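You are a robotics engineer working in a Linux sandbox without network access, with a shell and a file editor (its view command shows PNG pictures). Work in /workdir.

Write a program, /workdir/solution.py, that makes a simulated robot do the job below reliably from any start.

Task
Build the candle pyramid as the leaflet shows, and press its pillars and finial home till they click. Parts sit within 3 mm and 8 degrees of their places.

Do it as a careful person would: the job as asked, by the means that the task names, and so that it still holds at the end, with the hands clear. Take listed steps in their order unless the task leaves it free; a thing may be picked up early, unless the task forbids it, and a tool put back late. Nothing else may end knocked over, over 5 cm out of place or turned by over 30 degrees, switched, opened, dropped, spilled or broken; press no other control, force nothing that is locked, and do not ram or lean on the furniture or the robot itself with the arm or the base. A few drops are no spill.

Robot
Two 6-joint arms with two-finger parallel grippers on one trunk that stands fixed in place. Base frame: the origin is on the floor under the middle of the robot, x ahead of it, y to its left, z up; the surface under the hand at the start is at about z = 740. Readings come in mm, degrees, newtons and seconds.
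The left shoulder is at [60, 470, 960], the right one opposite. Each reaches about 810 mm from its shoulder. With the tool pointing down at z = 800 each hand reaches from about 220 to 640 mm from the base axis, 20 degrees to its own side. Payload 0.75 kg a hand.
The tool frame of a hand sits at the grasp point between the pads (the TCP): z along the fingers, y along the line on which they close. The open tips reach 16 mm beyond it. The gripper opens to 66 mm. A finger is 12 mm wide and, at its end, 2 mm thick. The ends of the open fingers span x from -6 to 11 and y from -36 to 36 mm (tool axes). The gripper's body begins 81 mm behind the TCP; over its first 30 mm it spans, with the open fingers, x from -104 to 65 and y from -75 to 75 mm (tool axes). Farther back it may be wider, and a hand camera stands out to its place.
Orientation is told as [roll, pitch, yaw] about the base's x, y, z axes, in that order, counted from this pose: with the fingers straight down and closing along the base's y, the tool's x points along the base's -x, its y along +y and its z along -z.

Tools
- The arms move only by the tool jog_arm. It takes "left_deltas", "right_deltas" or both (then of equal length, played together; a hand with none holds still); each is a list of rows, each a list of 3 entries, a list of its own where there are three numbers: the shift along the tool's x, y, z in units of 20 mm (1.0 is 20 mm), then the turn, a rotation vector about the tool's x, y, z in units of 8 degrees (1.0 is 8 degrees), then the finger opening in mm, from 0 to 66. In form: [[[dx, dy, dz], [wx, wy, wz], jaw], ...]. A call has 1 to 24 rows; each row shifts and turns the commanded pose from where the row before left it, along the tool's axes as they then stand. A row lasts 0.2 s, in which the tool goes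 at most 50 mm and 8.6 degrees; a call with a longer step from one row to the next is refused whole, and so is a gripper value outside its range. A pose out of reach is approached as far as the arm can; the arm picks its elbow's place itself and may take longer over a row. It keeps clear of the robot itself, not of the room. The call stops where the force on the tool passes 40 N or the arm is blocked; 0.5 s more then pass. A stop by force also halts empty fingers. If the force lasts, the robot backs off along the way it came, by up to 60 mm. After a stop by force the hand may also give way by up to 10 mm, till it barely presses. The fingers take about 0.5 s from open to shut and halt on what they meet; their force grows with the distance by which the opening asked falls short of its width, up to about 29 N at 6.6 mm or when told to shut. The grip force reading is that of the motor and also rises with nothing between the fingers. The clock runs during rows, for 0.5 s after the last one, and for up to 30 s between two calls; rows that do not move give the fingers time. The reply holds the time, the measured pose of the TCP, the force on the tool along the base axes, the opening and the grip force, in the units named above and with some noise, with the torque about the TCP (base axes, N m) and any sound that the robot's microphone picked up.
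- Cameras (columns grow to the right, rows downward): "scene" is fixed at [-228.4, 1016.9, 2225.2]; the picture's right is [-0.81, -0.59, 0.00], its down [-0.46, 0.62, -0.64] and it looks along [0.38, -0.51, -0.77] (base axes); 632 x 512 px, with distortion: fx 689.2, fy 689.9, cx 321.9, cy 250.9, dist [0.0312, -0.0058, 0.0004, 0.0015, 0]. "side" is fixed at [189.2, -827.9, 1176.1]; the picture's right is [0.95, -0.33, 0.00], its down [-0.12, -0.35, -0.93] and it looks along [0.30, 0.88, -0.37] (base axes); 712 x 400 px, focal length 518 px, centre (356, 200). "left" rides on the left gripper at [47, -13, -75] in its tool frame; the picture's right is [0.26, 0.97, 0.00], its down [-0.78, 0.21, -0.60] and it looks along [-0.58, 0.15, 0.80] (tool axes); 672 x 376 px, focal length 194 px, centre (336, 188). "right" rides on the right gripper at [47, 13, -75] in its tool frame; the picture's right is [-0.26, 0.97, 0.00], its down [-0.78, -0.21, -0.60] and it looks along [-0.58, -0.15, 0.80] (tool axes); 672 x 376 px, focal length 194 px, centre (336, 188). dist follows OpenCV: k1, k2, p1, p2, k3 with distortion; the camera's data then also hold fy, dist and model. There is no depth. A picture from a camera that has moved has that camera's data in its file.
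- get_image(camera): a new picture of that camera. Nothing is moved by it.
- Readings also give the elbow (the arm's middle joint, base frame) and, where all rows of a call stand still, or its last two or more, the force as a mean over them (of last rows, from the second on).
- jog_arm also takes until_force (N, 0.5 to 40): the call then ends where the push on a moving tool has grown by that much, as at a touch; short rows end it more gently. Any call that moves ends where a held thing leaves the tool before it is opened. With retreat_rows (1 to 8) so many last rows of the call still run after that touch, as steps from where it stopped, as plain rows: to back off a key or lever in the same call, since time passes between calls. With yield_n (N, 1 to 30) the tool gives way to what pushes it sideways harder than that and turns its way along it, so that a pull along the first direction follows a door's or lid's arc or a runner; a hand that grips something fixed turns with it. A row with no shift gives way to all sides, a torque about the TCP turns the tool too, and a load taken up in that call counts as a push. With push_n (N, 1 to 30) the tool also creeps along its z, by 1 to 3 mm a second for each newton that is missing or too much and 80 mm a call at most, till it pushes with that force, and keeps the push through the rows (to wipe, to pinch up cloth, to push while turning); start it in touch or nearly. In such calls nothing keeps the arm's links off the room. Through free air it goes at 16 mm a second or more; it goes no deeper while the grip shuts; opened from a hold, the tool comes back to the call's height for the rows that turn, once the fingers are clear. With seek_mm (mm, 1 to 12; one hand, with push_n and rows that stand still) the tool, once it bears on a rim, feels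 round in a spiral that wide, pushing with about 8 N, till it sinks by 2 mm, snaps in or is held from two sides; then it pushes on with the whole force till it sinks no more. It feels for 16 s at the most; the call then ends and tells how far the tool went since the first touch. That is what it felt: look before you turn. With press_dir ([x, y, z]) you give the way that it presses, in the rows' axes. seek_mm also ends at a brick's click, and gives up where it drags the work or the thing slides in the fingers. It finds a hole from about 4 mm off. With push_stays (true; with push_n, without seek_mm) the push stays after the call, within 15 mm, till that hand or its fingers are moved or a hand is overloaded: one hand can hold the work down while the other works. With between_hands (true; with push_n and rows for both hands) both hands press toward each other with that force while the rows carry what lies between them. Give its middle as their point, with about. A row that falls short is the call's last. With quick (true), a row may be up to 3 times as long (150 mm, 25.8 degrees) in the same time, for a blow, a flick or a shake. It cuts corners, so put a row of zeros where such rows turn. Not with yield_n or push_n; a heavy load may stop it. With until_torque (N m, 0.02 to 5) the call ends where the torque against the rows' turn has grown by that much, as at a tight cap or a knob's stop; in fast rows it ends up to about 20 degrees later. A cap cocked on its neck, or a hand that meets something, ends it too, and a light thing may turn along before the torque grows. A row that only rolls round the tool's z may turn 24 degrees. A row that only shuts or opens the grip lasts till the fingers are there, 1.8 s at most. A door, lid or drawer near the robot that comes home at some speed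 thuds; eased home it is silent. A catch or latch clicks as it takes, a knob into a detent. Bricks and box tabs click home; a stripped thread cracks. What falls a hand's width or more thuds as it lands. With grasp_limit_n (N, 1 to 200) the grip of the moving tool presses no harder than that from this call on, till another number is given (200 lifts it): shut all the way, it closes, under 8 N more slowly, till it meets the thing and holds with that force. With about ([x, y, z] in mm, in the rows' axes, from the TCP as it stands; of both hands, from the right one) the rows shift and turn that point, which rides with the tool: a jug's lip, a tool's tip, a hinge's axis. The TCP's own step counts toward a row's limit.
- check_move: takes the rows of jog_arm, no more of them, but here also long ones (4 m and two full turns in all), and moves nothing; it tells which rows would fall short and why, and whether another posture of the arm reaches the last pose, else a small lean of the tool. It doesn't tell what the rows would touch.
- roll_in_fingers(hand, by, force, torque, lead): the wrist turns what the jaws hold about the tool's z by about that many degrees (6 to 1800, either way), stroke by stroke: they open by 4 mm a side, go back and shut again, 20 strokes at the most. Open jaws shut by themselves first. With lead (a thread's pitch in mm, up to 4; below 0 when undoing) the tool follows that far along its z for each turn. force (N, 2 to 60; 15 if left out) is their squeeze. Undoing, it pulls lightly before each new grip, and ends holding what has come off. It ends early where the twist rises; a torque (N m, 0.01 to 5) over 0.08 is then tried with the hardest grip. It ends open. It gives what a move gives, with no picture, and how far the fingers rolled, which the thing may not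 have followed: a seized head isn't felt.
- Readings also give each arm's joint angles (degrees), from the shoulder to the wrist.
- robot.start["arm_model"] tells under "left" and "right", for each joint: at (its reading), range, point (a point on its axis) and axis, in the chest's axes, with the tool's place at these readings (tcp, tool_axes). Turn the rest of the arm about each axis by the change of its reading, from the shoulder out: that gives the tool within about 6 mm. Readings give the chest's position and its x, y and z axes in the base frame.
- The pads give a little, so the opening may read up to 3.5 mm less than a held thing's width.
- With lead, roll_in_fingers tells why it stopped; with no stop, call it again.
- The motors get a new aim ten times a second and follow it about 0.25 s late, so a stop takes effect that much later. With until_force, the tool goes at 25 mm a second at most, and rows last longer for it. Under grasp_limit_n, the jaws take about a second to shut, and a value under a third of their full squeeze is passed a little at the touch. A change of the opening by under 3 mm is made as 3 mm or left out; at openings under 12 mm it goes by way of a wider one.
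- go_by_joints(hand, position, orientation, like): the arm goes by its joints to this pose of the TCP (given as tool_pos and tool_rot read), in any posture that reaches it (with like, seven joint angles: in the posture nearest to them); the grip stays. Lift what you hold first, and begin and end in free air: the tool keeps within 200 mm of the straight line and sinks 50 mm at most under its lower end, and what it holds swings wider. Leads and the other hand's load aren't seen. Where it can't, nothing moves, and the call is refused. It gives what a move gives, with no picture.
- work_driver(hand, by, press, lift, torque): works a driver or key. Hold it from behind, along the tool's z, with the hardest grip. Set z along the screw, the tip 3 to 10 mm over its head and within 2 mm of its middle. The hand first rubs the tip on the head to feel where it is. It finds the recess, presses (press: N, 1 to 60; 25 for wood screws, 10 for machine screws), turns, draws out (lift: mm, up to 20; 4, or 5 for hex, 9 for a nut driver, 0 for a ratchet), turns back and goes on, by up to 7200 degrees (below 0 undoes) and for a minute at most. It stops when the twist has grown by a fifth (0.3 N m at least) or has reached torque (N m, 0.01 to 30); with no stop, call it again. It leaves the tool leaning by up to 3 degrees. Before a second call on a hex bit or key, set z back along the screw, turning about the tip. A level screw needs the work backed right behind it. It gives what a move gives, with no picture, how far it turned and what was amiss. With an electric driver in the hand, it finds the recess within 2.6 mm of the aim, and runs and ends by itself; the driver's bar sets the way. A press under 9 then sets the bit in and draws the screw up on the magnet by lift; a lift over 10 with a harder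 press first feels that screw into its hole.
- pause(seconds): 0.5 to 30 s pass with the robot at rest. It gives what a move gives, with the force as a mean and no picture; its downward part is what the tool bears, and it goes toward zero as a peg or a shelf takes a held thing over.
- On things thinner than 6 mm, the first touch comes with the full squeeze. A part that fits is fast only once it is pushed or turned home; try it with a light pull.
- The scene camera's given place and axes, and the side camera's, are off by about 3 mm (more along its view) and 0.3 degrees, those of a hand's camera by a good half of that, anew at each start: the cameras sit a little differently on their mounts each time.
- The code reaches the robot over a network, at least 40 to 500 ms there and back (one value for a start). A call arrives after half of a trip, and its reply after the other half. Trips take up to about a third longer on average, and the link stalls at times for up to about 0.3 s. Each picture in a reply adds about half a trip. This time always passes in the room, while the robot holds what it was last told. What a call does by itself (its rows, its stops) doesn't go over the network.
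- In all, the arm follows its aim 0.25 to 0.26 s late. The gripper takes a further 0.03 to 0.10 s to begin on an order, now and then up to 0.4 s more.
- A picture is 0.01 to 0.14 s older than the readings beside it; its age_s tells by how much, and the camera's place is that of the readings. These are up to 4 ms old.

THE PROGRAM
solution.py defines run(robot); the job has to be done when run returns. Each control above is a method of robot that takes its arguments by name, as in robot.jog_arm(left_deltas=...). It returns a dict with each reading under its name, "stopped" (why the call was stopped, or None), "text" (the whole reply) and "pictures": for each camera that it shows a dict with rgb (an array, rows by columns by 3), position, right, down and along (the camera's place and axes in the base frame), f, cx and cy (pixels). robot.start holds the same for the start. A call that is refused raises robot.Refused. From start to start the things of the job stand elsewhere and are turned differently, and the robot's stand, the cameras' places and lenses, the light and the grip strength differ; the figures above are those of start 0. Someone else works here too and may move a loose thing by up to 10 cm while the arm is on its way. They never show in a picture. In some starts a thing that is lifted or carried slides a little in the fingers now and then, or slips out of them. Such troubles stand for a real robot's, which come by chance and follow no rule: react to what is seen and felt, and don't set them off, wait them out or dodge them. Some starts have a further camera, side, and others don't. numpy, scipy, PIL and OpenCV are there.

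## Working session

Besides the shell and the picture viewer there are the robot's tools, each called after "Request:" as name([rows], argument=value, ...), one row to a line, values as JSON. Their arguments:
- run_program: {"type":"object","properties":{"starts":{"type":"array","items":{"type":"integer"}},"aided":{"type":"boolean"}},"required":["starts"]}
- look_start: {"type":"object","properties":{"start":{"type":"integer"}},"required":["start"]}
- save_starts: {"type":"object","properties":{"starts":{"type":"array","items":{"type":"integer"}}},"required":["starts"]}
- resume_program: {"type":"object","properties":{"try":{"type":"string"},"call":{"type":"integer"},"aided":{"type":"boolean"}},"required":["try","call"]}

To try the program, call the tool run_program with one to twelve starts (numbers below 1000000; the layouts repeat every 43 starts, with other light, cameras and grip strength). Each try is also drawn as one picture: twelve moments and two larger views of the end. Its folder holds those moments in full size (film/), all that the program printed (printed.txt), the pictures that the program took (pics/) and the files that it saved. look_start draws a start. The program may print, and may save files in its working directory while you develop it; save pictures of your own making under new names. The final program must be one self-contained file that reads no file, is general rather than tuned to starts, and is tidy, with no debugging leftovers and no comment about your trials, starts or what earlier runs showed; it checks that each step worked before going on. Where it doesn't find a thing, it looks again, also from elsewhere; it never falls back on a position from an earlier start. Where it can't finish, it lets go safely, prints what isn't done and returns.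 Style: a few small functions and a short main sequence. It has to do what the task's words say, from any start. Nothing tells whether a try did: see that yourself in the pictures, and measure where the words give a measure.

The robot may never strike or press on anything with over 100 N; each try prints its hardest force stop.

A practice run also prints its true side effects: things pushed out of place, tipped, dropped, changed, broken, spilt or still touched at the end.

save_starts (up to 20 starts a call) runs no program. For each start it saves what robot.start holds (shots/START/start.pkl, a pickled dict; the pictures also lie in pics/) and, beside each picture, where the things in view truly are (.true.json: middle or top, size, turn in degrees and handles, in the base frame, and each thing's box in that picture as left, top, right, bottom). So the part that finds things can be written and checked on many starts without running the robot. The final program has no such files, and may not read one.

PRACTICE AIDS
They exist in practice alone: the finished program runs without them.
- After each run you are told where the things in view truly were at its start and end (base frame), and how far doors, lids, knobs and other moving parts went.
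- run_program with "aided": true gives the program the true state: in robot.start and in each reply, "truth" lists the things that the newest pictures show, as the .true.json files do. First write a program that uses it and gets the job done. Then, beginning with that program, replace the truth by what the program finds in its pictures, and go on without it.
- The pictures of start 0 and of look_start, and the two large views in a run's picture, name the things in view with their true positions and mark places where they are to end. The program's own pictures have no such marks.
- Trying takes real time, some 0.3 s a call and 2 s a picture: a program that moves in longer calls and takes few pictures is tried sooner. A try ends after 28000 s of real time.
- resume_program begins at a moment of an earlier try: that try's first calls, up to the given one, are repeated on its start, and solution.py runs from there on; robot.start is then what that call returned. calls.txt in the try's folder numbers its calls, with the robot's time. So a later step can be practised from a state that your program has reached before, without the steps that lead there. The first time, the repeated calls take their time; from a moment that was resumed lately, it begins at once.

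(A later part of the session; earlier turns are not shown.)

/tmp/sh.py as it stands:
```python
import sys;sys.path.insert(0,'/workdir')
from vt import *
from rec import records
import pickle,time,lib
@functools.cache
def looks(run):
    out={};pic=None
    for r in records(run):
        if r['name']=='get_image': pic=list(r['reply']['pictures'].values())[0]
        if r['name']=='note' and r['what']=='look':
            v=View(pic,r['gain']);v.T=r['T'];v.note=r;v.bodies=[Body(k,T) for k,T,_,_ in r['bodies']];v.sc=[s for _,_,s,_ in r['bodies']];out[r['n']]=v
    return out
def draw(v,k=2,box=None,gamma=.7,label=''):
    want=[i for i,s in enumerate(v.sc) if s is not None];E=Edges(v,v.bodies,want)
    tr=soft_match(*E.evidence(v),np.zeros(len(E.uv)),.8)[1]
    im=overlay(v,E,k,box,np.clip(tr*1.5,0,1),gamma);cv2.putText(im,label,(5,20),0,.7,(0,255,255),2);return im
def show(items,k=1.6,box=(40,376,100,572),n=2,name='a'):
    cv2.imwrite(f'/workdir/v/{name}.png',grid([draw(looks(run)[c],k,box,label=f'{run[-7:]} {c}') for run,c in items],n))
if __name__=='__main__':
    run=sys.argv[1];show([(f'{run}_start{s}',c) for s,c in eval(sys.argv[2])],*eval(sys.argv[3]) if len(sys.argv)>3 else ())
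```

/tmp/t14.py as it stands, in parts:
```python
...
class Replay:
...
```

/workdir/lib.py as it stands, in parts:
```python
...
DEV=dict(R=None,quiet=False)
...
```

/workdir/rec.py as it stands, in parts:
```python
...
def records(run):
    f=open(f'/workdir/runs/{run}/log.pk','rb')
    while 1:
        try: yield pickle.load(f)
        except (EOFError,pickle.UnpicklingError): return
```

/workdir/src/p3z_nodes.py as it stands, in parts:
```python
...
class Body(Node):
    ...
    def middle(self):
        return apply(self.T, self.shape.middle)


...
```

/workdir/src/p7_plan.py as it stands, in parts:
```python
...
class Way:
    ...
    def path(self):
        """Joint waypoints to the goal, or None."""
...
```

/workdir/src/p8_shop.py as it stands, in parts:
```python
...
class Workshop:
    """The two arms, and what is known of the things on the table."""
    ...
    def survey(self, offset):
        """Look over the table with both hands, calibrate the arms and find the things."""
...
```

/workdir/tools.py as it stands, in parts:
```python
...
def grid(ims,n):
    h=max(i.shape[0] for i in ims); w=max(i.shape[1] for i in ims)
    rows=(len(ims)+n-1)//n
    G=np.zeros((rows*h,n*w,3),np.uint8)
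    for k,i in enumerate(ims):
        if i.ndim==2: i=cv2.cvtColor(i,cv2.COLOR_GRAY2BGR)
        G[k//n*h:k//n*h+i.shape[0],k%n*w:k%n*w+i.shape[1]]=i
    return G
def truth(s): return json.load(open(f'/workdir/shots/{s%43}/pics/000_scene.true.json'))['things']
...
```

View /workdir/v/a.png

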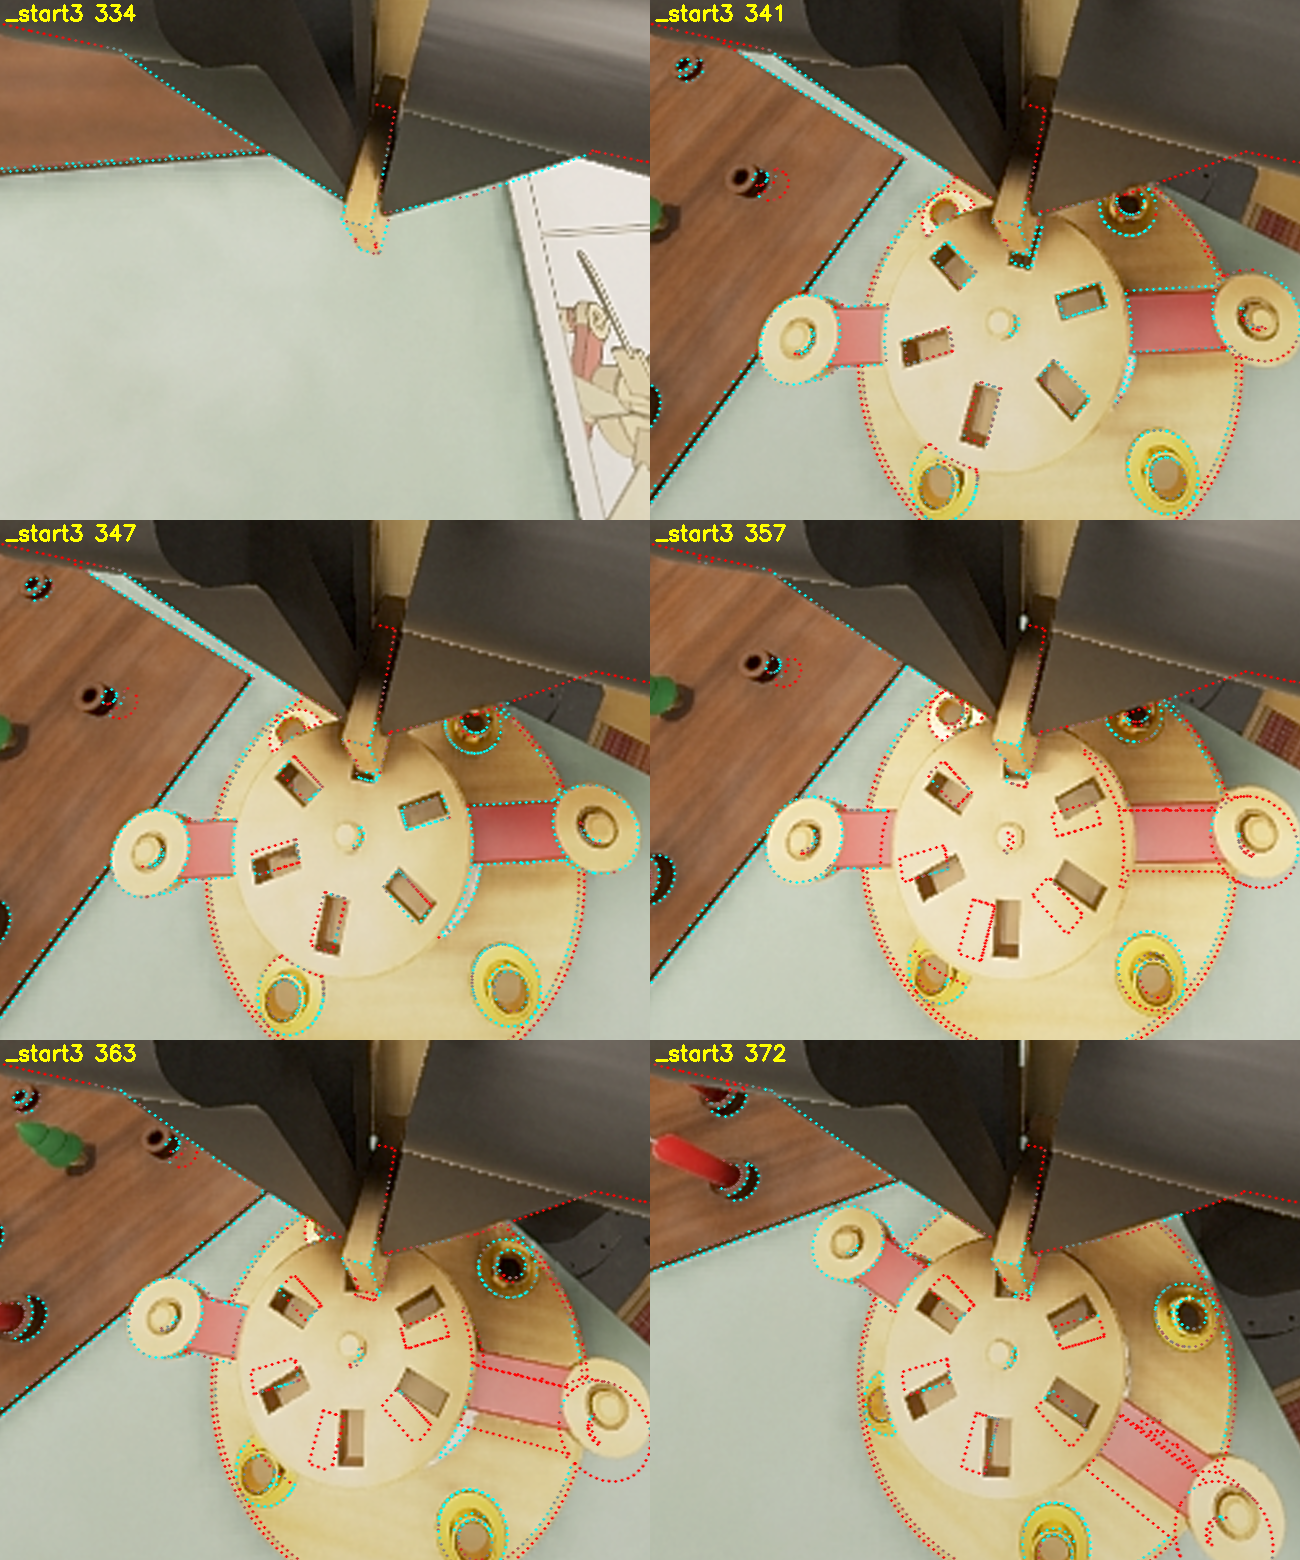

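```bash
cd /workdir; f(){ grep -v "None stops so far: [0-9]*$" runs/012_start$1/out.txt | sed -n "/$2/,\$p" | cut -c1-200; }; f 29 "STEP vane 1" | grep -v "moved? base\|moved? hub" | head -120; cd /tmp;  python3 sh.py 012 "[(29,265),(29,269),(29,281),(29,288),(29,293),(29,319)]" "(2.6,(150,350,190,440),2)" 2>&1 | tail -3
```

```text
[255 338 1898] STEP vane 1
[255 338 1899] PLAN vane left 5.63 [ 8.  0. 12.] [-0.21  0.3  -0.93] [ -0.  38. 104.  28.  67. -75.]
[257 343 1919]   near vane (175, 0.49058283705993494) [-14.18  17.25 -29.62   0.16   0.78   0.16]
[259 344 1929]    doubted ('left board', 340, 0.15)
[259 344 1929]   near vane (195, 0.43865417743837654) [ -6.91   8.62 -14.1    0.17   0.35   0.04]
[260 347 1936]   close [ 0.56  0.95  0.96 -0.26  0.15 -0.2 ]
[261 348 1941]   width 5.2 5
[263 350 1950]    doubted ('left board', 361, 0.22)
[263 350 1950]   held (208, 0.5696816736057946) [-1.42  0.47  0.66  0.03  0.39  0.14] 3.8 None
[263 350 1950]   carry 1 [-48.  27.  74.  -3.  67.  -0.]
[265 356 1980]   held (209, 0.45352486232383676) [-0.42  0.11  0.76  0.37 -0.   -0.01] 3.8 (134, 0.635898942001045)
[267 358 1990]   held (207, 0.45805350267435496) [-0.21  0.06  0.28  0.15  0.09 -0.01] 3.8 (121, 0.5853751972673427)
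[267 358 1990]   hover [-0.   -0.31  4.28] [-0.07  0.46  0.26]
[269 360 2001]   held (206, 0.45213003725075274) [-0.01 -0.04 -0.25  0.35  0.4  -0.08] 3.8 (116, 0.5495304776344145)
[269 360 2001]   hover [0.36 0.2  2.4 ] [-0.    0.49 -0.06]
[270 362 2016]   peck (0, 0) [-1.21  1.33  0.11] [-3.1  3.  15.3]
[272 364 2030]   held (210, 0.4727965632436658) [-0.06 -0.04 -0.15  0.33  0.31 -0.09] 3.8 (124, 0.411686241508138)
[272 364 2030] moved? turntable (155, 0.578177517145184) 0.5 -> 0.54 [ 0.    0.02 -0.01  0.01 -0.02  1.27]
[272 364 2030]   hover [ 1.41 -2.09  6.4 ] [-0.61  1.   -1.8 ]
[274 366 2042]    doubted ('yoke', 18, 0.15)
[274 366 2042]   held (212, 0.4266436295930805) [-0.01 -0.05 -0.23  0.32  0.29 -0.05] 3.8 (114, 0.5540517358770369)
[274 366 2042] moved? turntable (163, 0.5909595122534622) 0.57 -> 0.56 [ 0.02  0.03 -0.02  0.05 -0.06  0.94]
[274 366 2042]   hover [0.73 0.04 1.16] [ 0.42  0.89 -0.15]
[275 368 2055]   hover [-0.86 -0.64  3.09] [-0.12 -0.02 -0.15]
[276 369 2062]   hover [-0.83  0.32  2.83] [-0.2  -0.09 -0.17]
[277 370 2068]   hover [ 1.61 -0.6   1.41] [0.26 0.1  0.19]
[278 371 2077]   hover [-0.66  0.49  0.92] [-0.01 -0.03 -0.05]
[279 372 2087]   peck (0, 0) [-0.11 -0.36 -7.5 ] [-0.3  0.2  0.7]
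[280 374 2100]   down [ 1.03 -0.97 -0.87 -0.23 -0.42  0.17] [-0.2  0.   5.8]
[281 374 2103]    doubted ('yoke', 22, 0.24)
[281 374 2103]   held (198, 0.45150023855903226) [ 0.   -0.02 -0.1   0.06  0.17 -0.04] 3.8 (65, 0.4051829112534624)
[284 377 2130]    doubted ('yoke', 30, 0.15)
[284 377 2130]   left (184, 0.528046177181764) True
[284 377 2130] SITS vane [-1.07 -0.29 -0.58  1.74]
[284 377 2130] STEP vane 2
[284 377 2132] PLAN vane left 1.79 [16.  0. 12.] [-0.21  0.15 -0.97] [ -1.  53.  59.  12.  62. -94.]
[286 385 2155]   near vane (201, 0.5376258492355733) [  3.39   7.3  -35.6    0.28   0.09   0.19]
[288 387 2164]   near vane (222, 0.5676062085272422) [  2.85   3.68 -15.87  -0.18  -0.47  -0.03]
[290 390 2171]   close [-0.36  2.75  1.43 -0.46 -0.17 -0.19]
[291 392 2179]   width 6.1 5
[293 393 2196]    doubted ('vane', 148, 0.02) ('vane', 234, 0.02) ('vane', 346, 0.02) ('vane', 286, 0.01) ('left board', 309, 0.04)
[293 393 2196]   held (221, 0.5187714550988655) [ 0.9   1.91  0.65  0.   -0.68  2.37] 5.8 None
[293 393 2196]   carry 0 [-42.  34.  63. -14.  79.  64.]
[296 402 2279]    doubted ('base', 250, 0.09) ('turntable', 98, 0.01) ('hub', 48, 0.01) ('vane', 191, 0.02) ('vane', 223, 0.19) ('right board', 177, 0.11) ('pillar', 52, 0.07) ('spindle', 18, 0.0) ('y
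[296 402 2279] moved? vane (223, 0.18836225586037922) 0.19 -> 0.38 [ -5.    -2.08  -4.67  12.57 -21.05  -2.58]
[296 402 2279]   held (224, 0.3794209912368952) [ -3.01  -2.88  11.55  12.57 -21.05  -2.58] 6.4 (48, 0.014220415665099462)
[296 402 2280] TROUBLE vane 2 the base isn't where it was
[299 407 2337]    doubted ('base', 187, 0.18) ('hub', 81, 0.18) ('vane', 209, 0.06) ('left board', 144, 0.02)
[301 410 2365]    doubted ('base', 79, 0.02) ('vane', 215, 0.02) ('left board', 524, 0.02)
[303 413 2385]    doubted ('vane', 49, 0.01) ('vane', 215, 0.07)
[303 413 2385] STEP vane 2
[303 413 2385]   carry 4 [-47.  33.  66.   1.  68. 117.]
[306 421 2437]    doubted ('base', 326, 0.11) ('vane', 219, 0.14) ('pillar', 40, 0.06) ('left board', 85, 0.02) ('yoke', 121, 0.18)
[306 421 2437] moved? vane (219, 0.14419257252173606) 0.14 -> 0.27 [-1.18  1.99 -3.82 -7.93 -8.42 -1.28]
[306 421 2437] moved? vane (219, 0.14419257252173606) 0.14 -> 0.26 [-2.26  2.35 -1.97 -8.35 -8.5  -1.37]
[306 421 2437] moved? vane (219, 0.14419257252173606) 0.14 -> 0.26 [-0.95  2.13 -1.71 -7.6  -4.51 -1.25]
[306 421 2437] moved? vane (219, 0.14419257252173606) 0.14 -> 0.41 [ -1.86   1.59 -12.65  -9.93 -39.02  -1.45]
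[306 421 2437]   held (198, 0.40512734821310864) [-13.33   3.51  13.95  -9.93 -39.    -1.46] 6.4 (41, 0.37190700435142054)
[306 421 2438] TROUBLE vane 2 the base isn't where it was
[309 427 2477]    doubted ('base', 181, 0.02) ('hub', 49, 0.22) ('vane', 45, 0.0) ('vane', 181, 0.05) ('left board', 160, 0.0) ('yoke', 39, 0.1)
[311 430 2499]    doubted ('base', 38, 0.0) ('vane', 181, 0.04) ('left board', 525, 0.01)
[313 434 2522]    doubted ('vane', 45, 0.01) ('vane', 181, 0.03)
[313 434 2522] STEP vane 2
[313 434 2522]   carry 2 [-36.  33.  80. -60.  60. -86.]
[315 438 2553]    doubted ('vane', 181, 0.03) ('yoke', 44, 0.09)
[315 438 2554] moved? vane (181, 0.033223847110776576) 0.03 -> 0.4 [ 2.39  0.57  2.9   1.17  0.6  -3.97]
[315 438 2554]   held (193, 0.40275577926406564) [ 2.82 -2.3   2.56  1.18  0.62 -3.97] 3.8 (0, 0.0)
[317 440 2565] moved? vane (194, 0.3997766010107741) 0.4 -> 0.4 [ 0.13 -0.16 -0.41 -0.05 -0.19  0.11]
[317 440 2565]   held (194, 0.3997766010107741) [ 0.06 -0.1  -0.24 -0.02 -0.13  0.06] 3.8 (1, 0.03305135857840577)
[317 440 2565]   hover [-2.62  0.45  4.62] [0.36 0.39 0.2 ]
[319 442 2577] moved? vane (194, 0.40459577868864544) 0.4 -> 0.41 [-0.04 -0.08 -0.11  0.03  0.    0.07]
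[319 442 2577]   held (194, 0.40459577868864544) [-0.04 -0.03 -0.05 -0.01  0.02  0.03] 3.8 (1, 0.654609700960299)
[319 442 2577]   hover [-1.72  0.27  2.18] [0.24 0.2  0.41]
[320 444 2586]   hover [0.12 0.77 2.53] [-0.23 -0.03  0.12]
[321 444 2592]   hover [-0.12  0.28  2.48] [0.09 0.48 0.47]
[322 446 2601]   peck (0, 0) [1.98 1.71 2.29] [0.3 2.3 9. ]
[324 448 2613] moved? vane (194, 0.4024289367234469) 0.4 -> 0.4 [-0.07 -0.04 -0.03 -0.01  0.03  0.01]
[324 448 2613]   held (194, 0.4024289367234469) [-0.04 -0.03 -0.03 -0.01 -0.07 -0.02] 3.8 (0, 0.0)
[324 448 2613]   hover [-1.24 -0.38  5.51] [0.09 0.52 0.48]
[326 450 2625] moved? vane (194, 0.4063453127531241) 0.41 -> 0.39 [-0.15 -0.02  0.2  -0.02  0.14 -0.  ]
[326 450 2625]   held (194, 0.4063453127531241) [-0.01  0.   -0.02 -0.03 -0.01  0.03] 3.8 (1, 0.04267247321802783)
[326 450 2625]   hover [-0.32  0.14  3.07] [0.15 0.36 0.31]
[327 451 2637]   peck (0, 0) [1.91 1.03 2.01] [0.3 0.9 8.7]
[329 453 2647] moved? vane (194, 0.39773787861800464) 0.4 -> 0.39 [ 0.32 -0.03 -0.22 -0.13 -0.32 -0.1 ]
[329 453 2647]   held (194, 0.39773787861800464) [-0.01 -0.02 -0.02  0.   -0.01 -0.01] 3.8 (1, 0.09671834443839956)
[329 453 2647]   hover [-1.93 -0.95  6.84] [0.06 0.11 0.1 ]
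[331 455 2660] moved? vane (194, 0.39070701953859766) 0.39 -> 0.39 [ 0.    0.   -0.    0.    0.   -0.03]
[331 455 2660]   held (194, 0.39070701953859766) [-0.01 -0.   -0.   -0.02 -0.03  0.01] 3.8 (1, 0.050707263849411405)
[331 455 2660]   hover [-0.78  0.19  2.15] [-0.17  0.09 -0.15]
[332 456 2671]   hover [0.06 0.59 2.65] [-0.04 -0.12 -0.17]
[333 458 2682]   peck (1, 0) [2.7  1.51 1.88] [0.1 2.3 8.1]
[335 460 2694] moved? vane (195, 0.3998304368765715) 0.4 -> 0.4 [-0.14  0.01  0.23 -0.07  0.13 -0.06]
[335 460 2694]   held (195, 0.3998304368765715) [-0.03 -0.01  0.03 -0.04 -0.13 -0.06] 3.8 (0, 0.0)
[335 460 2694]   hover [-0.78 -0.82  5.68] [0.43 0.29 0.24]
[337 462 2713] moved? vane (195, 0.40663965071506447) 0.41 -> 0.41 [-0.04 -0.04 -0.07  0.06  0.03  0.09]
[337 462 2713]   held (195, 0.40663965071506447) [ 0.02  0.   -0.   -0.02 -0.04  0.02] 3.8 (0, 0.0)
[337 462 2713]   hover [-1.19 -0.44  2.1 ] [ 0.46  0.27 -0.03]
[338 463 2728]   hover [-0.22  0.35  2.26] [ 0.06 -0.11  0.17]
[339 465 2745]   peck (-1, 0) [0.55 2.06 2.22] [ 0.   2.7 10.3]
[341 466 2757] moved? vane (195, 0.38887520561043043) 0.39 -> 0.39 [ 0.13 -0.01 -0.32 -0.01 -0.16 -0.03]
[341 466 2757]   held (195, 0.38887520561043043) [-0.01 -0.04 -0.01  0.02 -0.12 -0.08] 3.8 (0, 0.0)
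[341 466 2757]   hover [-0.81 -1.39  6.35] [0.2  0.21 0.17]
[343 468 2771] moved? vane (196, 0.40115741579896086) 0.4 -> 0.4 [ 0.03 -0.02 -0.07  0.02 -0.04  0.04]
[343 468 2771]   held (196, 0.40115741579896086) [ 0.01 -0.    0.    0.   -0.04  0.02] 3.8 (2, 0.0040319714005416915)
[343 468 2771]   hover [ 0.53 -0.08  3.45] [-0.15 -0.33 -0.3 ]
[344 470 2785]   peck (0, 1) [2.3  2.55 1.96] [ 1.4  0.7 10.9]
[346 472 2799] moved? vane (195, 0.39547513223216957) 0.4 -> 0.4 [-0.15  0.03  0.17 -0.    0.15 -0.03]
[346 472 2799]   held (195, 0.39547513223216957) [-0.03 -0.   -0.03  0.   -0.05  0.01] 3.8 (0, 0.0)
[346 472 2799]   hover [-1.76  0.22  6.55] [0.03 0.11 0.17]
[348 474 2813] moved? vane (196, 0.40364457253332015) 0.4 -> 0.4 [ 0.08 -0.06 -0.18  0.   -0.11  0.09]
[348 474 2813]   held (196, 0.40364457253332015) [ 0.01  0.01 -0.02 -0.   -0.04  0.04] 3.8 (1, 0.0016202162048778055)
[348 474 2813]   hover [-1.65  0.1   2.25] [ 0.11 -0.03 -0.07]
[349 475 2822]   hover [0.21 0.79 2.64] [-0.11  0.15  0.13]
[350 476 2829]   hover [-0.18  0.59  2.54] [ 0.03 -0.08  0.16]
[351 478 2840]   peck (0, -1) [1.41 0.34 2.12] [0.2 1.2 8.3]
[353 479 2852] moved? vane (195, 0.3828115366685445) 0.38 -> 0.39 [-0.13  0.02  0.12  0.01  0.13 -0.03]
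[353 479 2852]   held (195, 0.3828115366685445) [-0.02 -0.02  0.02  0.01 -0.07 -0.05] 3.8 (0, 0.0)
[353 479 2852]   hover [-1.39 -1.03  6.3 ] [ 0.13  0.01 -0.1 ]
[355 481 2870] moved? vane (195, 0.38704847370196566) 0.39 -> 0.39 [ 0.12 -0.   -0.17 -0.04 -0.12 -0.03]
[355 481 2870]   held (195, 0.38704847370196566) [-0.01  0.01 -0.02 -0.01 -0.01  0.01] 3.8 (1, 0.013350036419515035)
```

```bash
cat > /tmp/t25.py <<'E'
from sh import *
run='012_start3'
for r in records(run):
    if r.get('n') in (371,372,373,374):
        if r['name']=='jog_arm': print(r['n'],[l for l in r['reply']['text'].split('\n') if l.startswith('left')])
        if r['name']=='note': print(r['n'],r['what'],r['q'],r.get('aim'),r.get('T'))
        if r['name']=='get_image': print({k:v for k,v in r['reply']['pictures']['left'].items() if k!='rgb'})
E
cd /tmp; python3 t25.py; cd /workdir/runs; for s in 3 12 15 19 26 29; do echo == $s; grep "STEP\|peck" 012_start$s/out.txt | sed 's/^\[[^]]*\]//' | awk '/STEP/{n=$2} /peck/{print n,$0}' | head -22; done
```

```text
371 ['left_tool_pos: [331.3, -2.0, 950.4]', 'left_tool_rot: [-0.3, 14.9, -127.5]', 'left_contact_force: [-3.9, 7.7, -1.5]', 'left_moment: [-0.1, -0.06, 0.0]', 'left_width: 3.9', 'left_grasp_force: 30.0', 'left_joint angles: [64.9, 50.7, 0.0, 31.7, -13.5, 104.5, -65.2]', 'left_elbow: [175.0, 226.1, 1104.0]', "left joints allow a turn about the tool's z of: [110.0, -240.0]"]
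371 go [-64.86  50.47  32.11  13.48 104.27  65.15] [-64.73  51.13  28.71  13.68 105.94  65.35] None
{'position': array([ 337.6,   25.9, 1034.6]), 'right': array([ 0.92, -0.39,  0.06]), 'down': array([-0.38, -0.84,  0.38]), 'along': array([-0.1 , -0.37, -0.92]), 'f': 194.2, 'cx': 336.0, 'cy': 188.0, 'age_s': 0.133}
372 look [-64.87  50.7   31.72  13.41 104.49  65.14] None [[   0.93   -0.36   -0.06  341.2 ]
 [  -0.36   -0.86   -0.37   27.51]
 [   0.08    0.37   -0.93 1039.32]
 [   0.      0.      0.      1.  ]]
373 ['left_tool_pos: [337.0, -6.4, 950.7]', 'left_tool_rot: [1.9, 14.8, -114.0]', 'left_contact_force: [-0.9, 2.0, 2.0]', 'left_moment: [-0.05, -0.04, -0.01]', 'left_width: 3.9', 'left_grasp_force: 30.1', 'left_joint angles: [64.3, 59.9, 0.0, 13.7, -13.7, 114.0, -54.8]', 'left_elbow: [185.0, 209.1, 1059.1]', "left joints allow a turn about the tool's z of: [120.0, -230.0]"]
373 go [-64.32  59.98  13.45  13.7  114.18  54.73] [-63.76  58.32  15.52  13.69 112.76  54.17] None
{'position': array([ 334. ,   23.7, 1034.7]), 'right': array([ 0.98, -0.17,  0.1 ]), 'down': array([-0.2 , -0.9 ,  0.39]), 'along': array([ 0.02, -0.4 , -0.92]), 'f': 194.2, 'cx': 336.0, 'cy': 188.0, 'age_s': 0.119}
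374 look [-64.33    nan    nan    nan    nan    nan] None [[nan nan nan nan]
 [nan nan nan nan]
 [nan nan nan nan]
 [nan nan nan nan]]
== 3
turntable    peck (0, 0) [-0.31  0.04 -5.89] [ 0.5 -1.2  1.5]
pillar    peck (0, 0) [ 0.98 -0.1  -6.33] [0.3 1.2 1.6]
pillar    peck (0, 0) [-0.56  0.26 -8.51] [0.8 1.3 1.6]
yoke    peck (0, 0) [ 1.19  0.04 -5.65] [ 0.8 -1.   1.2]
spindle    peck (0, 0) [ 0.72 -0.83 -7.9 ] [ 0.2 -0.1  1.7]
spindle    peck (0, 0) [ 0.92  0.77 -8.34] [-0.5 -0.1  0.9]
hub    peck (0, 0) [-1.45  1.78 -2.43] [ 2.2 -1.9 13.6]
hub    peck (0, 0) [-0.48 -0.16 -6.52] [ 0.3 -1.5  1.8]
vane    peck (0, 0) [5.14 4.63 0.77] [-0.7 -3.7 14.8]
vane    peck (0, 0) [1.37 2.99 2.96] [-1.7 -2.4 14.6]
vane    peck (1, 0) [1.23 2.46 2.31] [ 0.8 -2.5 12. ]
vane    peck (-1, 0) [-1.99 -0.18  2.57] [ 3.6 -7.8  8.3]
== 12
turntable    peck (0, 0) [-0.13  0.27 -6.61] [0.5 1.6 2.1]
pillar    peck (0, 0) [-0.64 -0.62 -6.44] [-0.4  0.8  1.9]
pillar    peck (0, 0) [4.12 2.36 0.87] [-0.2  0.3  8.6]
pillar    peck (0, 0) [ 1.75  0.01 -5.94] [0.3 1.4 1.7]
== 15
turntable    peck (0, 0) [-0.42  0.18 -7.19] [-2.5 -4.5  1. ]
pillar    peck (0, 0) [-0.09 -0.67 -7.07] [0.4 0.5 2.8]
pillar    peck (0, 0) [-0.68  0.84 -6.32] [1.4 0.5 2.2]
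yoke    peck (0, 0) [ 1.58 -0.09 -1.73] [-2.4  2.4 11.4]
yoke    peck (0, 0) [-0.37  0.14 -6.24] [ 0.5 -1.5  1.4]
spindle    peck (0, 0) [-0.5   1.19 -7.5 ] [1.9 1.3 2.2]
spindle    peck (0, 0) [-0.74 -0.16 -7.29] [0.6 0.  2.3]
== 19
turntable    peck (0, 0) [-0.23 -0.59 -6.95] [-1.1  0.   2.1]
pillar    peck (0, 0) [-0.8   0.02 -6.75] [0.8 0.5 1.6]
pillar    peck (0, 0) [ 0.05  0.26 -6.48] [0.5 0.4 1.5]
yoke    peck (0, 0) [ 0.01  0.16 -6.49] [-0.2 -0.2  1.6]
spindle    peck (0, 0) [ 6.24 -1.18  1.79] [ 1.8  2.3 10.7]
spindle    peck (0, 0) [-0.89  0.17 -6.74] [0.6 0.2 0.3]
spindle    peck (0, 0) [-0.38  0.32 -5.78] [-0.5 -1.7  1.3]
hub    peck (0, 0) [ 1.09  2.49 -0.16] [ 0.2 -0.7 11.1]
hub    peck (0, 0) [ 0.09 -0.39 -7.92] [ 0.6 -1.3  0.8]
== 26
turntable    peck (0, 0) [-0.25  0.03 -5.03] [0.2 1.5 2.3]
pillar    peck (0, 0) [ 0.23 -0.42 -6.57] [1.3 0.7 2.3]
pillar    peck (0, 0) [ 0.43 -0.56 -8.31] [-1.2 -0.4  0.8]
yoke    peck (0, 0) [ 0.17  0.53 -5.78] [ 1.1 -1.6  2.9]
spindle    peck (0, 0) [ 1.75 -0.02 -2.65] [3.5 6.2 1.7]
spindle    peck (0, 0) [ 0.86  0.3  -6.03] [0.4 0.7 1.6]
spindle    peck (0, 0) [ 1.47  1.11 -6.56] [0.8 0.3 1.7]
spindle    peck (0, 0) [-0.28  0.41 -6.26] [0.2 2.4 1.6]
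spindle    peck (0, 0) [-0.8  -0.07 -9.14] [0.1 0.7 1.8]
== 29
turntable    peck (0, 0) [-0.23 -0.06 -5.37] [-0.1  0.8  2. ]
pillar    peck (0, 0) [ 4.01  2.12 -0.25] [-0.1 -0.5  7.3]
pillar    peck (0, 0) [ 0.21 -0.05 -6.46] [0.4 0.2 1.6]
pillar    peck (0, 0) [-0.04  0.12 -7.25] [-0.7  0.4  2.4]
yoke    peck (0, 0) [-0.07  0.46 -8.81] [ 0.3 -0.5  1.5]
spindle    peck (0, 0) [ 0.19  0.62 -5.59] [5.3 7.5 2.3]
spindle    peck (0, 0) [-0.17 -0.4  -6.93] [0.1 0.9 1.9]
hub    peck (0, 0) [-1.   -2.68 -0.45] [-0.7  0.9  9.1]
hub    peck (0, 0) [ 0.67 -0.66 -7.86] [ 0.3 -0.2  0.4]
vane    peck (0, 0) [-1.21  1.33  0.11] [-3.1  3.  15.3]
vane    peck (0, 0) [-0.11 -0.36 -7.5 ] [-0.3  0.2  0.7]
vane    peck (0, 0) [1.98 1.71 2.29] [0.3 2.3 9. ]
vane    peck (0, 0) [1.91 1.03 2.01] [0.3 0.9 8.7]
vane    peck (1, 0) [2.7  1.51 1.88] [0.1 2.3 8.1]
vane    peck (-1, 0) [0.55 2.06 2.22] [ 0.   2.7 10.3]
vane    peck (0, 1) [2.3  2.55 1.96] [ 1.4  0.7 10.9]
vane    peck (0, -1) [1.41 0.34 2.12] [0.2 1.2 8.3]
vane    peck (2, 0) [3.46 0.22 1.97] [1.1 2.  8.9]
vane    peck (-2, 0) [-0.27  2.    2.23] [0.5 2.  9.2]
vane    peck (0, 0) [1.32 1.27 2.12] [-0.7  2.   9.6]
vane    peck (0, 0) [1.42 1.13 1.8 ] [-0.2  1.2  8.4]
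vane    peck (1, 0) [1.99 1.42 1.94] [ 0.8 -0.6  8.8]
```

```bash
cd /tmp;  python3 sh.py 012 "[(29,259),(29,269),(29,281),(29,288),(29,293),(29,319)]" "(2,(100,376,150,500),2)" 2>&1 | tail -3
```

```text
(no output)
```

View /workdir/v/a.png

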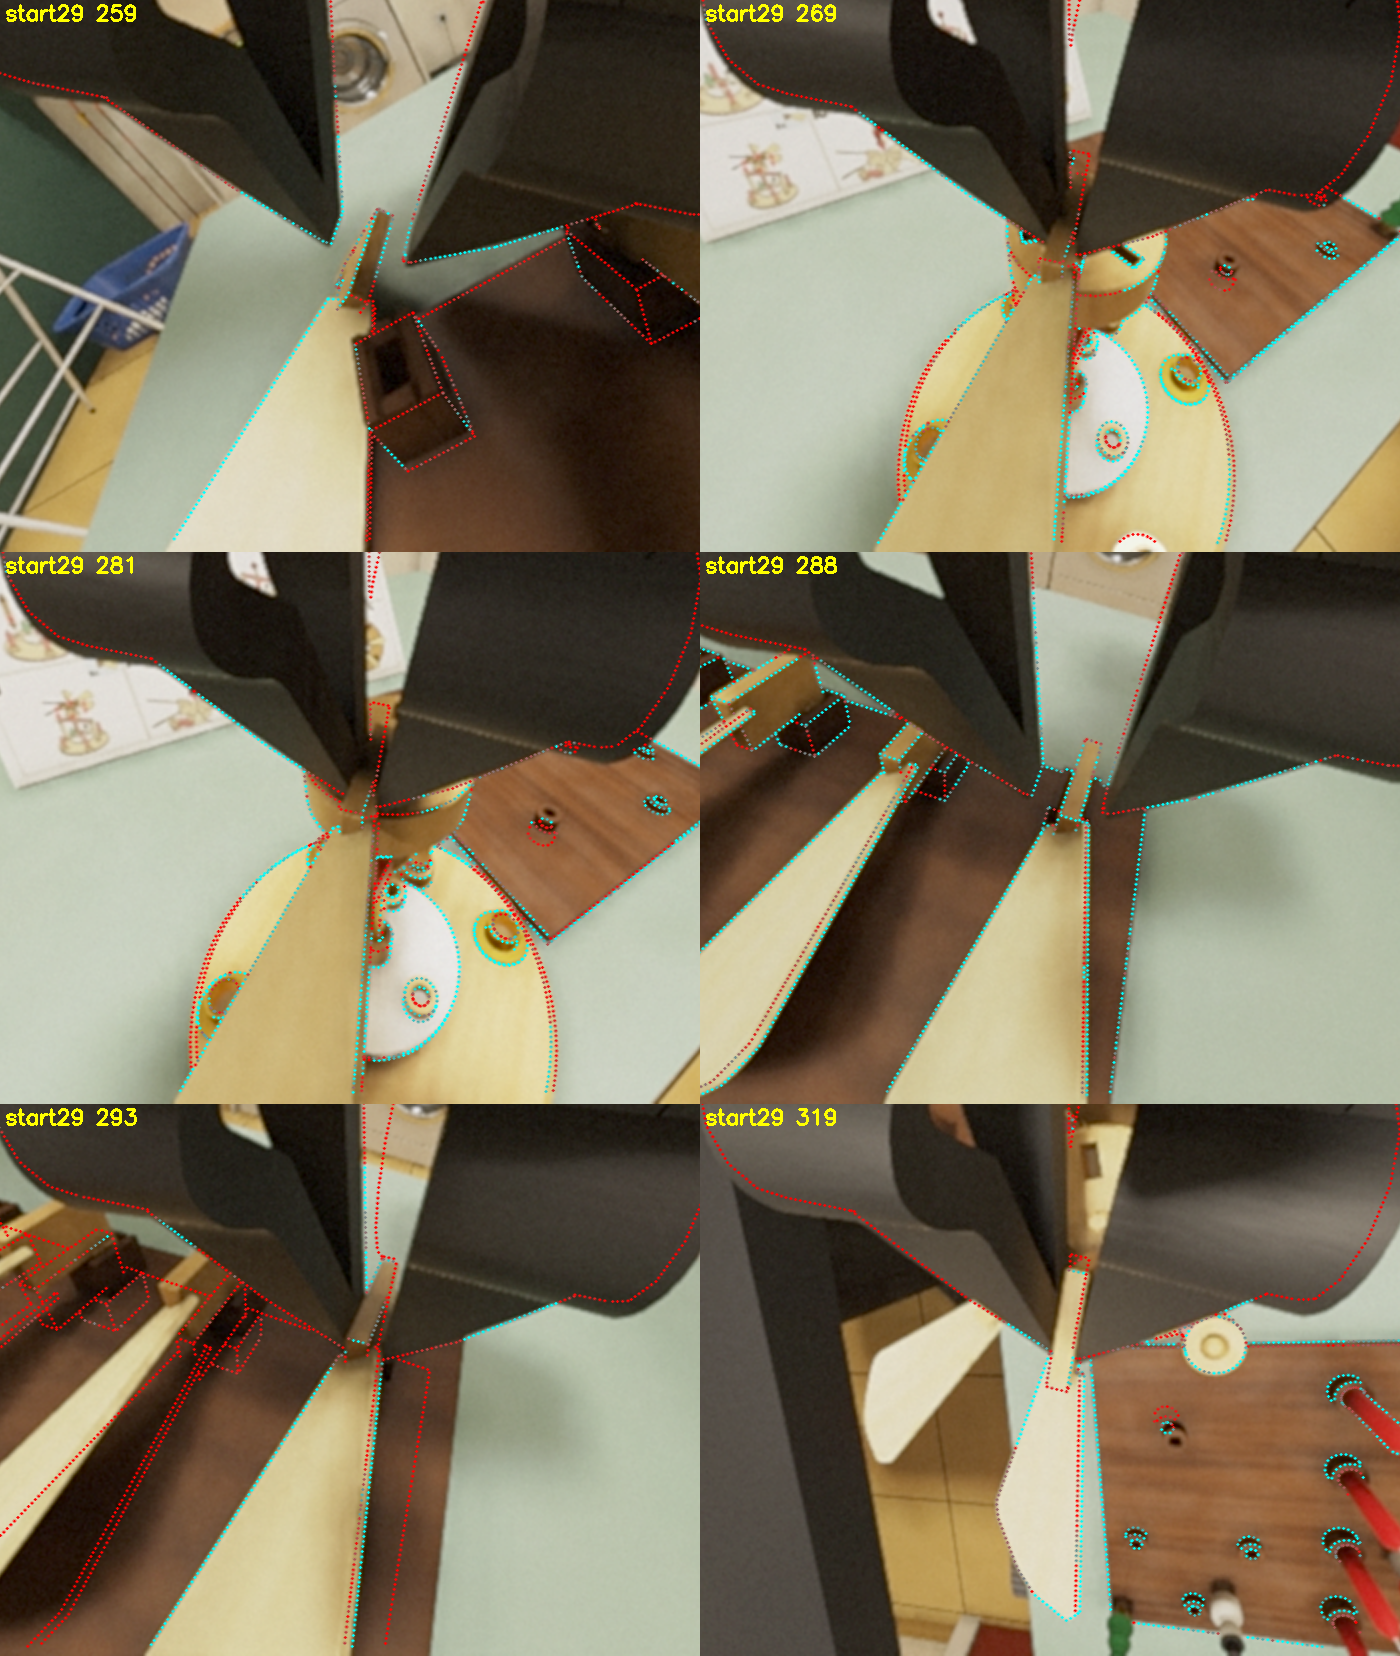

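```bash
cd /tmp; cat t14.py; cat mock.py; cat t19.py; ls /workdir/runs; df -h /workdir | tail -1; du -sh /workdir/runs
```

```text
from t1 import *
import lib
class Replay:
    def __init__(s,run):
        s.start,S=survey_data(run);s.S=list(S);s.first=True
    def jog_arm(s,**k):
        h='left' if 'left_deltas' in k else 'right'
        return s.S[0][1] if s.S[0][0]==h else s.start|dict(stopped=None,text='')
    def get_image(s,camera): return dict(pictures={camera:s.S.pop(0)[2]})
def shop_of(s,run=None):
    shop=Workshop(Replay(run or f'009_start{s}'));shop.survey((0,0,0,0,0));return shop
if __name__=='__main__':
  DEV['quiet']=True
  for s in eval(sys.argv[1]):
    t0=time.time();shop=shop_of(s);o=[]
    for b in shop.bodies:
        if b.parent is None and b.kind in LOOSE_KINDS:
            tr=[x for x in truth(s) if x['name'].endswith(b.kind)];e=min([np.linalg.norm(x['centre'][:2]-b.middle[:2]) for x in tr]+[99])
            o.append('%s e%.0f'%(b.kind[:4],e)+(' %s'%b.T[2,:3].round(2) if b.kind=='vane' else ' t%.0f'%angle_between(b.T[:3,2],UP)))
    print(s,'%.1fs'%(time.time()-t0),[b.kind for b in shop.missing],*o)
    for a in shop.arms:a.robot=None
    pickle.dump(shop,open(f'/tmp/shop{s}.pkl','wb'))
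from t14 import *
class Mock:
    """kinematic robot: follows its command exactly"""
    def __init__(s,shop):
        s.shop=shop;s.cmd={a.side:joint_frames(a.aim)[-1] for a in shop.arms};s.t=0;s.calls=0;s.pushing=False;s.head=0
    def jog_arm(s,**k):
        a=[a for a in s.shop.arms if a.side+'_deltas' in k][0];h=a.side
        q=a.q
        for d,w,o in k[h+'_deltas']:
            assert np.linalg.norm(d)<=2.5 and np.linalg.norm(w)*8<=8.6,(d,w)
            s.cmd[h]=s.cmd[h]@nudged(np.eye(4),np.r_[np.array(d)*20,np.array(w)*8]);s.t+=.2
            u=joint_solution(s.cmd[h]);mid,half=friction_band(u-friction_band(u)[0]);q=np.clip(q,u-mid-half,u-mid+half)
        s.t+=.8;s.calls+=1
        if s.pushing: q=a.q
        if a.held and a.held.kind in SEATS and s.down: q=a.joints_for(shift(0,0,4)@a.pose_at(q))
        T=shift(*SHOULDERS[h])@joint_frames(q)[-1]
        return {h+'_tool_pos':T[:3,3],h+'_tool_rot':Rotation.from_matrix(T[:3,:3]*[-1,1,-1]).as_euler('xyz',degrees=True),h+'_width':o if o else a.grip.width-1,h+'_contact_force':[0,0,0],'stopped':None,'text':'heard: snap' if s.pushing else ''}
    down=False
class V: scores={}
def mockshop(s):
    shop=pickle.load(open(f'/tmp/shop{s}.pkl','rb'));M=Mock(shop)
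    for a in shop.arms:
        a.robot=M;a.astray=False;a.assume(a.joints_for(own_side(a,*SURVEY[-1])));a.trim*=0;a.aim=a.q+a.lead(a.q,0);M.cmd[a.side]=joint_frames(a.aim)[-1]
    def look(arm): M.t+=.7;return V()
    shop.look=look
    return shop,M
_push=Arm.push_down
def pd(a,*x): a.robot.pushing=True;_push(a,*x);a.robot.pushing=False
Arm.push_down=pd
_lower=lib.lower
def lw(a,p): a.robot.down=True;_lower(a,p);a.robot.down=False
lib.G['lower']=lw
_lg=lib.let_go
def lg2(shop,arm,parent):
    part=arm.held;r=_lg(shop,arm,parent)
    if parent is None and part.kind!='base': part.local=shift(0,0,3)@part.local
    return r
lib.G['let_go']=lg2
def scatter(shop,seed,n):
    """new random poses for the finial, hub and n loose vanes"""
    rng=np.random.default_rng(seed);board=shop.one('left board');V_=shop.all('vane')
    for v,st in zip(V_,VANE_STANDS): shop.settle(v,board,board.T@st,(1,.5,.3,2,2,2))
    loose=[V_[i] for i in rng.choice(6,n,replace=False)]+[shop.one('finial')]
    for b in loose: shop.lose(b)
    for b in loose:
        ob=Obstacles([x for x in shop.bodies if x.kind!='left board'])
        while 1:
            P=[T for T in resting_poses(b.kind) if T[2,2]<.9];xy=apply(board.T,[rng.uniform(-215,90),rng.uniform(-130,150),0])[:2]
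            T=shift(*xy,floor_heights(shop.bodies,xy[None])[0])@P[rng.integers(len(P))]
            if ob.distance(b.shape,T)>3 and shop.on_table(xy[None],25)[0] and Obstacles([board]).distance(b.shape,shift(0,0,1)@T)>0: break
        shop.settle(b,None,T,(1,1,1,2,2,2))
if __name__=='__main__':
    keep=sys.argv[2].split(',')
    def lg(*a):
        if a[0].strip() in keep: print('%.1f'%(time.time()-t0),*a)
    lib.G['log']=lg
    for s in eval(sys.argv[1]):
        shop,M=mockshop(s%100)
        if s>=100: scatter(shop,s,s//100%5)
        t0=time.time();r=build(shop);print('==',s,r,'cpu %.0f sim %.0f calls %d'%(time.time()-t0,M.t,M.calls),shop.one('base').T[:2,3],flush=True)
from mock import *
keep=sys.argv[2].split(',')
def lg(*a):
    if a[0].strip() in keep: print('%.1f'%(time.time()-t0),*a)
lib.G["log"]=lg;lib.G["TRIES"]=3
for s in eval(sys.argv[1]):
    shop,M=mockshop(s%100)
    if s>=100: scatter(shop,s,s//100%5)
    t0=time.time();r=build(shop);print('==',s,r,'cpu %.0f sim %.0f calls %d'%(time.time()-t0,M.t,M.calls),shop.one('base').T[:2,3],flush=True)
004_start0
005_start0
006_start0
006_start43
006_start86
007_start0
007_start129
007_start172
007_start215
007_start43
007_start86
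008_start0
008_start13
008_start24
008_start3
008_start33
008_start8
009_start0
009_start1
009_start11
009_start18
009_start2
009_start21
009_start22
009_start35
009_start37
009_start4
009_start5
009_start7
010_start1
010_start11
010_start18
010_start21
010_start4
010_start5
010_start7
011_start0
011_start129
011_start43
011_start86
012_start10
012_start12
012_start15
012_start19
012_start26
012_start29
012_start3
012_start6
/dev/vda        252G  4.5G   77G   6% /
2.7G	/workdir/runs
```

```bash
cd /tmp; cat t1.py | head -30; grep "found" /workdir/runs/012_start6/out.txt /workdir/runs/012_start10/out.txt | grep vane | cut -c1-150; python3 - <<'E'
import sys;sys.path.insert(0,'/workdir')
from tools import *
for s in (6,10):
    print(s,[(x['centre'].round(),x['yaw'],x['tilt']) for x in truth(s) if x['name']=='vane'])
E
```

```text
import sys; sys.path.insert(0,'/workdir')
from vt import *
from rec import records
import time
np.set_printoptions(precision=2,suppress=True,linewidth=200)
def survey_data(run):
    out=[];last=None
    for r in records(run):
        if r['name']=='start': st=r['reply']
        if r['name']=='jog_arm': last=r['reply']
        if r['name']=='get_image':
            (h,p),=r['reply']['pictures'].items();out.append((h,last,p))
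    return st,out[:12]
class Fake:
    def get_image(s,camera): return dict(pictures={camera:s.pic})
if __name__=='__main__':
  for s in (1,4,5,7,11,18,21,22,35,37):
    st,S=survey_data(f'009_start{s}');R=Fake();R.start=st;B=Belief();arms={h:Arm(R,h,B) for h in SHOULDERS};V=[];t0=time.time()
    for h in arms: arms[h].gain=table_gain([p for k,_,p in S if k==h])
    for h,r,p in S:
        a=arms[h];a.read(r);v=View(p,a.gain);v.hand=[Body(f.kind,f.T) for f in a.fingers];V.append(v)
    sw=Sweep(V,[],levels=4);t1=time.time();tb={b.kind:b for b in truth_bodies(s)};o=[]
    for k in ('right board','left board','base','leaflet'):
        g=sw.guesses(k,2);o.append('%s %.2f/%.2f %s'%(k[0],g[0][0],g[-1][0],step_between(tb[k].T if k in tb else np.eye(4),g[0][1])[[0,1,5]].round()))
    print(s,arms['left'].gain,arms['right'].gain,*o,'%.1f %.1f'%(t1-t0,time.time()-t1))
/workdir/runs/012_start6/out.txt:[25 30 162] found vane [354. 385. 748.] [-0.21 -0.63  0.75]
/workdir/runs/012_start6/out.txt:[25 30 164] found vane None None
/workdir/runs/012_start6/out.txt:[74 124 570] found vane None None
/workdir/runs/012_start6/out.txt:[124 209 935] found vane None None
/workdir/runs/012_start10/out.txt:[25 31 163] found vane [377. 430. 759.] [ 0.04 -0.61  0.79]
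/workdir/runs/012_start10/out.txt:[25 31 164] found vane None None
/workdir/runs/012_start10/out.txt:[74 127 596] found vane None None
/workdir/runs/012_start10/out.txt:[124 215 950] found vane None NoneTraceback (most recent call last):
  File "<stdin>", line 4, in <module>
AttributeError: 'list' object has no attribute 'round'. Did you mean: 'count'?
```

```bash
cd /tmp; cat > t26.py <<'E'
from t14 import *
from sh import draw
DEV['quiet']=True
ims=[]
for s in (6,10):
    print(s,[(np.round(x['centre']),x['yaw'],x['tilt']) for x in truth(s) if x['name']=='vane'])
    R=Replay(f'012_start{s}');S=list(R.S);shop=Workshop(R)
    keep=[];_s=shop.search
    def search(views,*a): keep.append(views);_s(views,*a)
    shop.search=search;shop.survey((0,0,0,0,0))
    print([(v.middle.round(),v.parent and v.parent.kind) for v in shop.all('vane')])
    for v in keep[-1][7:10]:
        v.bodies=shop.bodies+v.hand;v.sc=[1 if b.kind in('vane','finial') else None for b in v.bodies]
        ims.append(draw(v,1.4,(100,376,0,672),label=str(s)))
cv2.imwrite('/workdir/v/a.png',grid(ims,2))
E
export OMP_NUM_THREADS=1 OPENBLAS_NUM_THREADS=1; python3 t26.py
```

```text
6 [(array([348., 385., 747.]), -127.0, 43), (array([438., 313., 766.]), -84.0, 2), (array([486., 318., 766.]), -84.0, 2), (array([534., 323., 766.]), -84.0, 2)]
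[(array([354., 385., 748.]), None), (array([445., 314., 770.]), 'left board'), (array([492., 319., 770.]), 'left board'), (array([540., 325., 770.]), 'left board'), (array([588., 330., 770.]), 'left board'), (array([44.,  0.,  5.]), None)]
10 [(array([372., 432., 758.]), 40.0, 38), (array([436., 427., 766.]), -90.0, 2), (array([484., 427., 766.]), -90.0, 2), (array([532., 427., 766.]), -90.0, 2)]
[(array([377., 430., 759.]), None), (array([441., 425., 770.]), 'left board'), (array([489., 425., 770.]), 'left board'), (array([537., 425., 770.]), 'left board'), (array([585., 425., 770.]), 'left board'), (array([44.,  0.,  5.]), None)]
```

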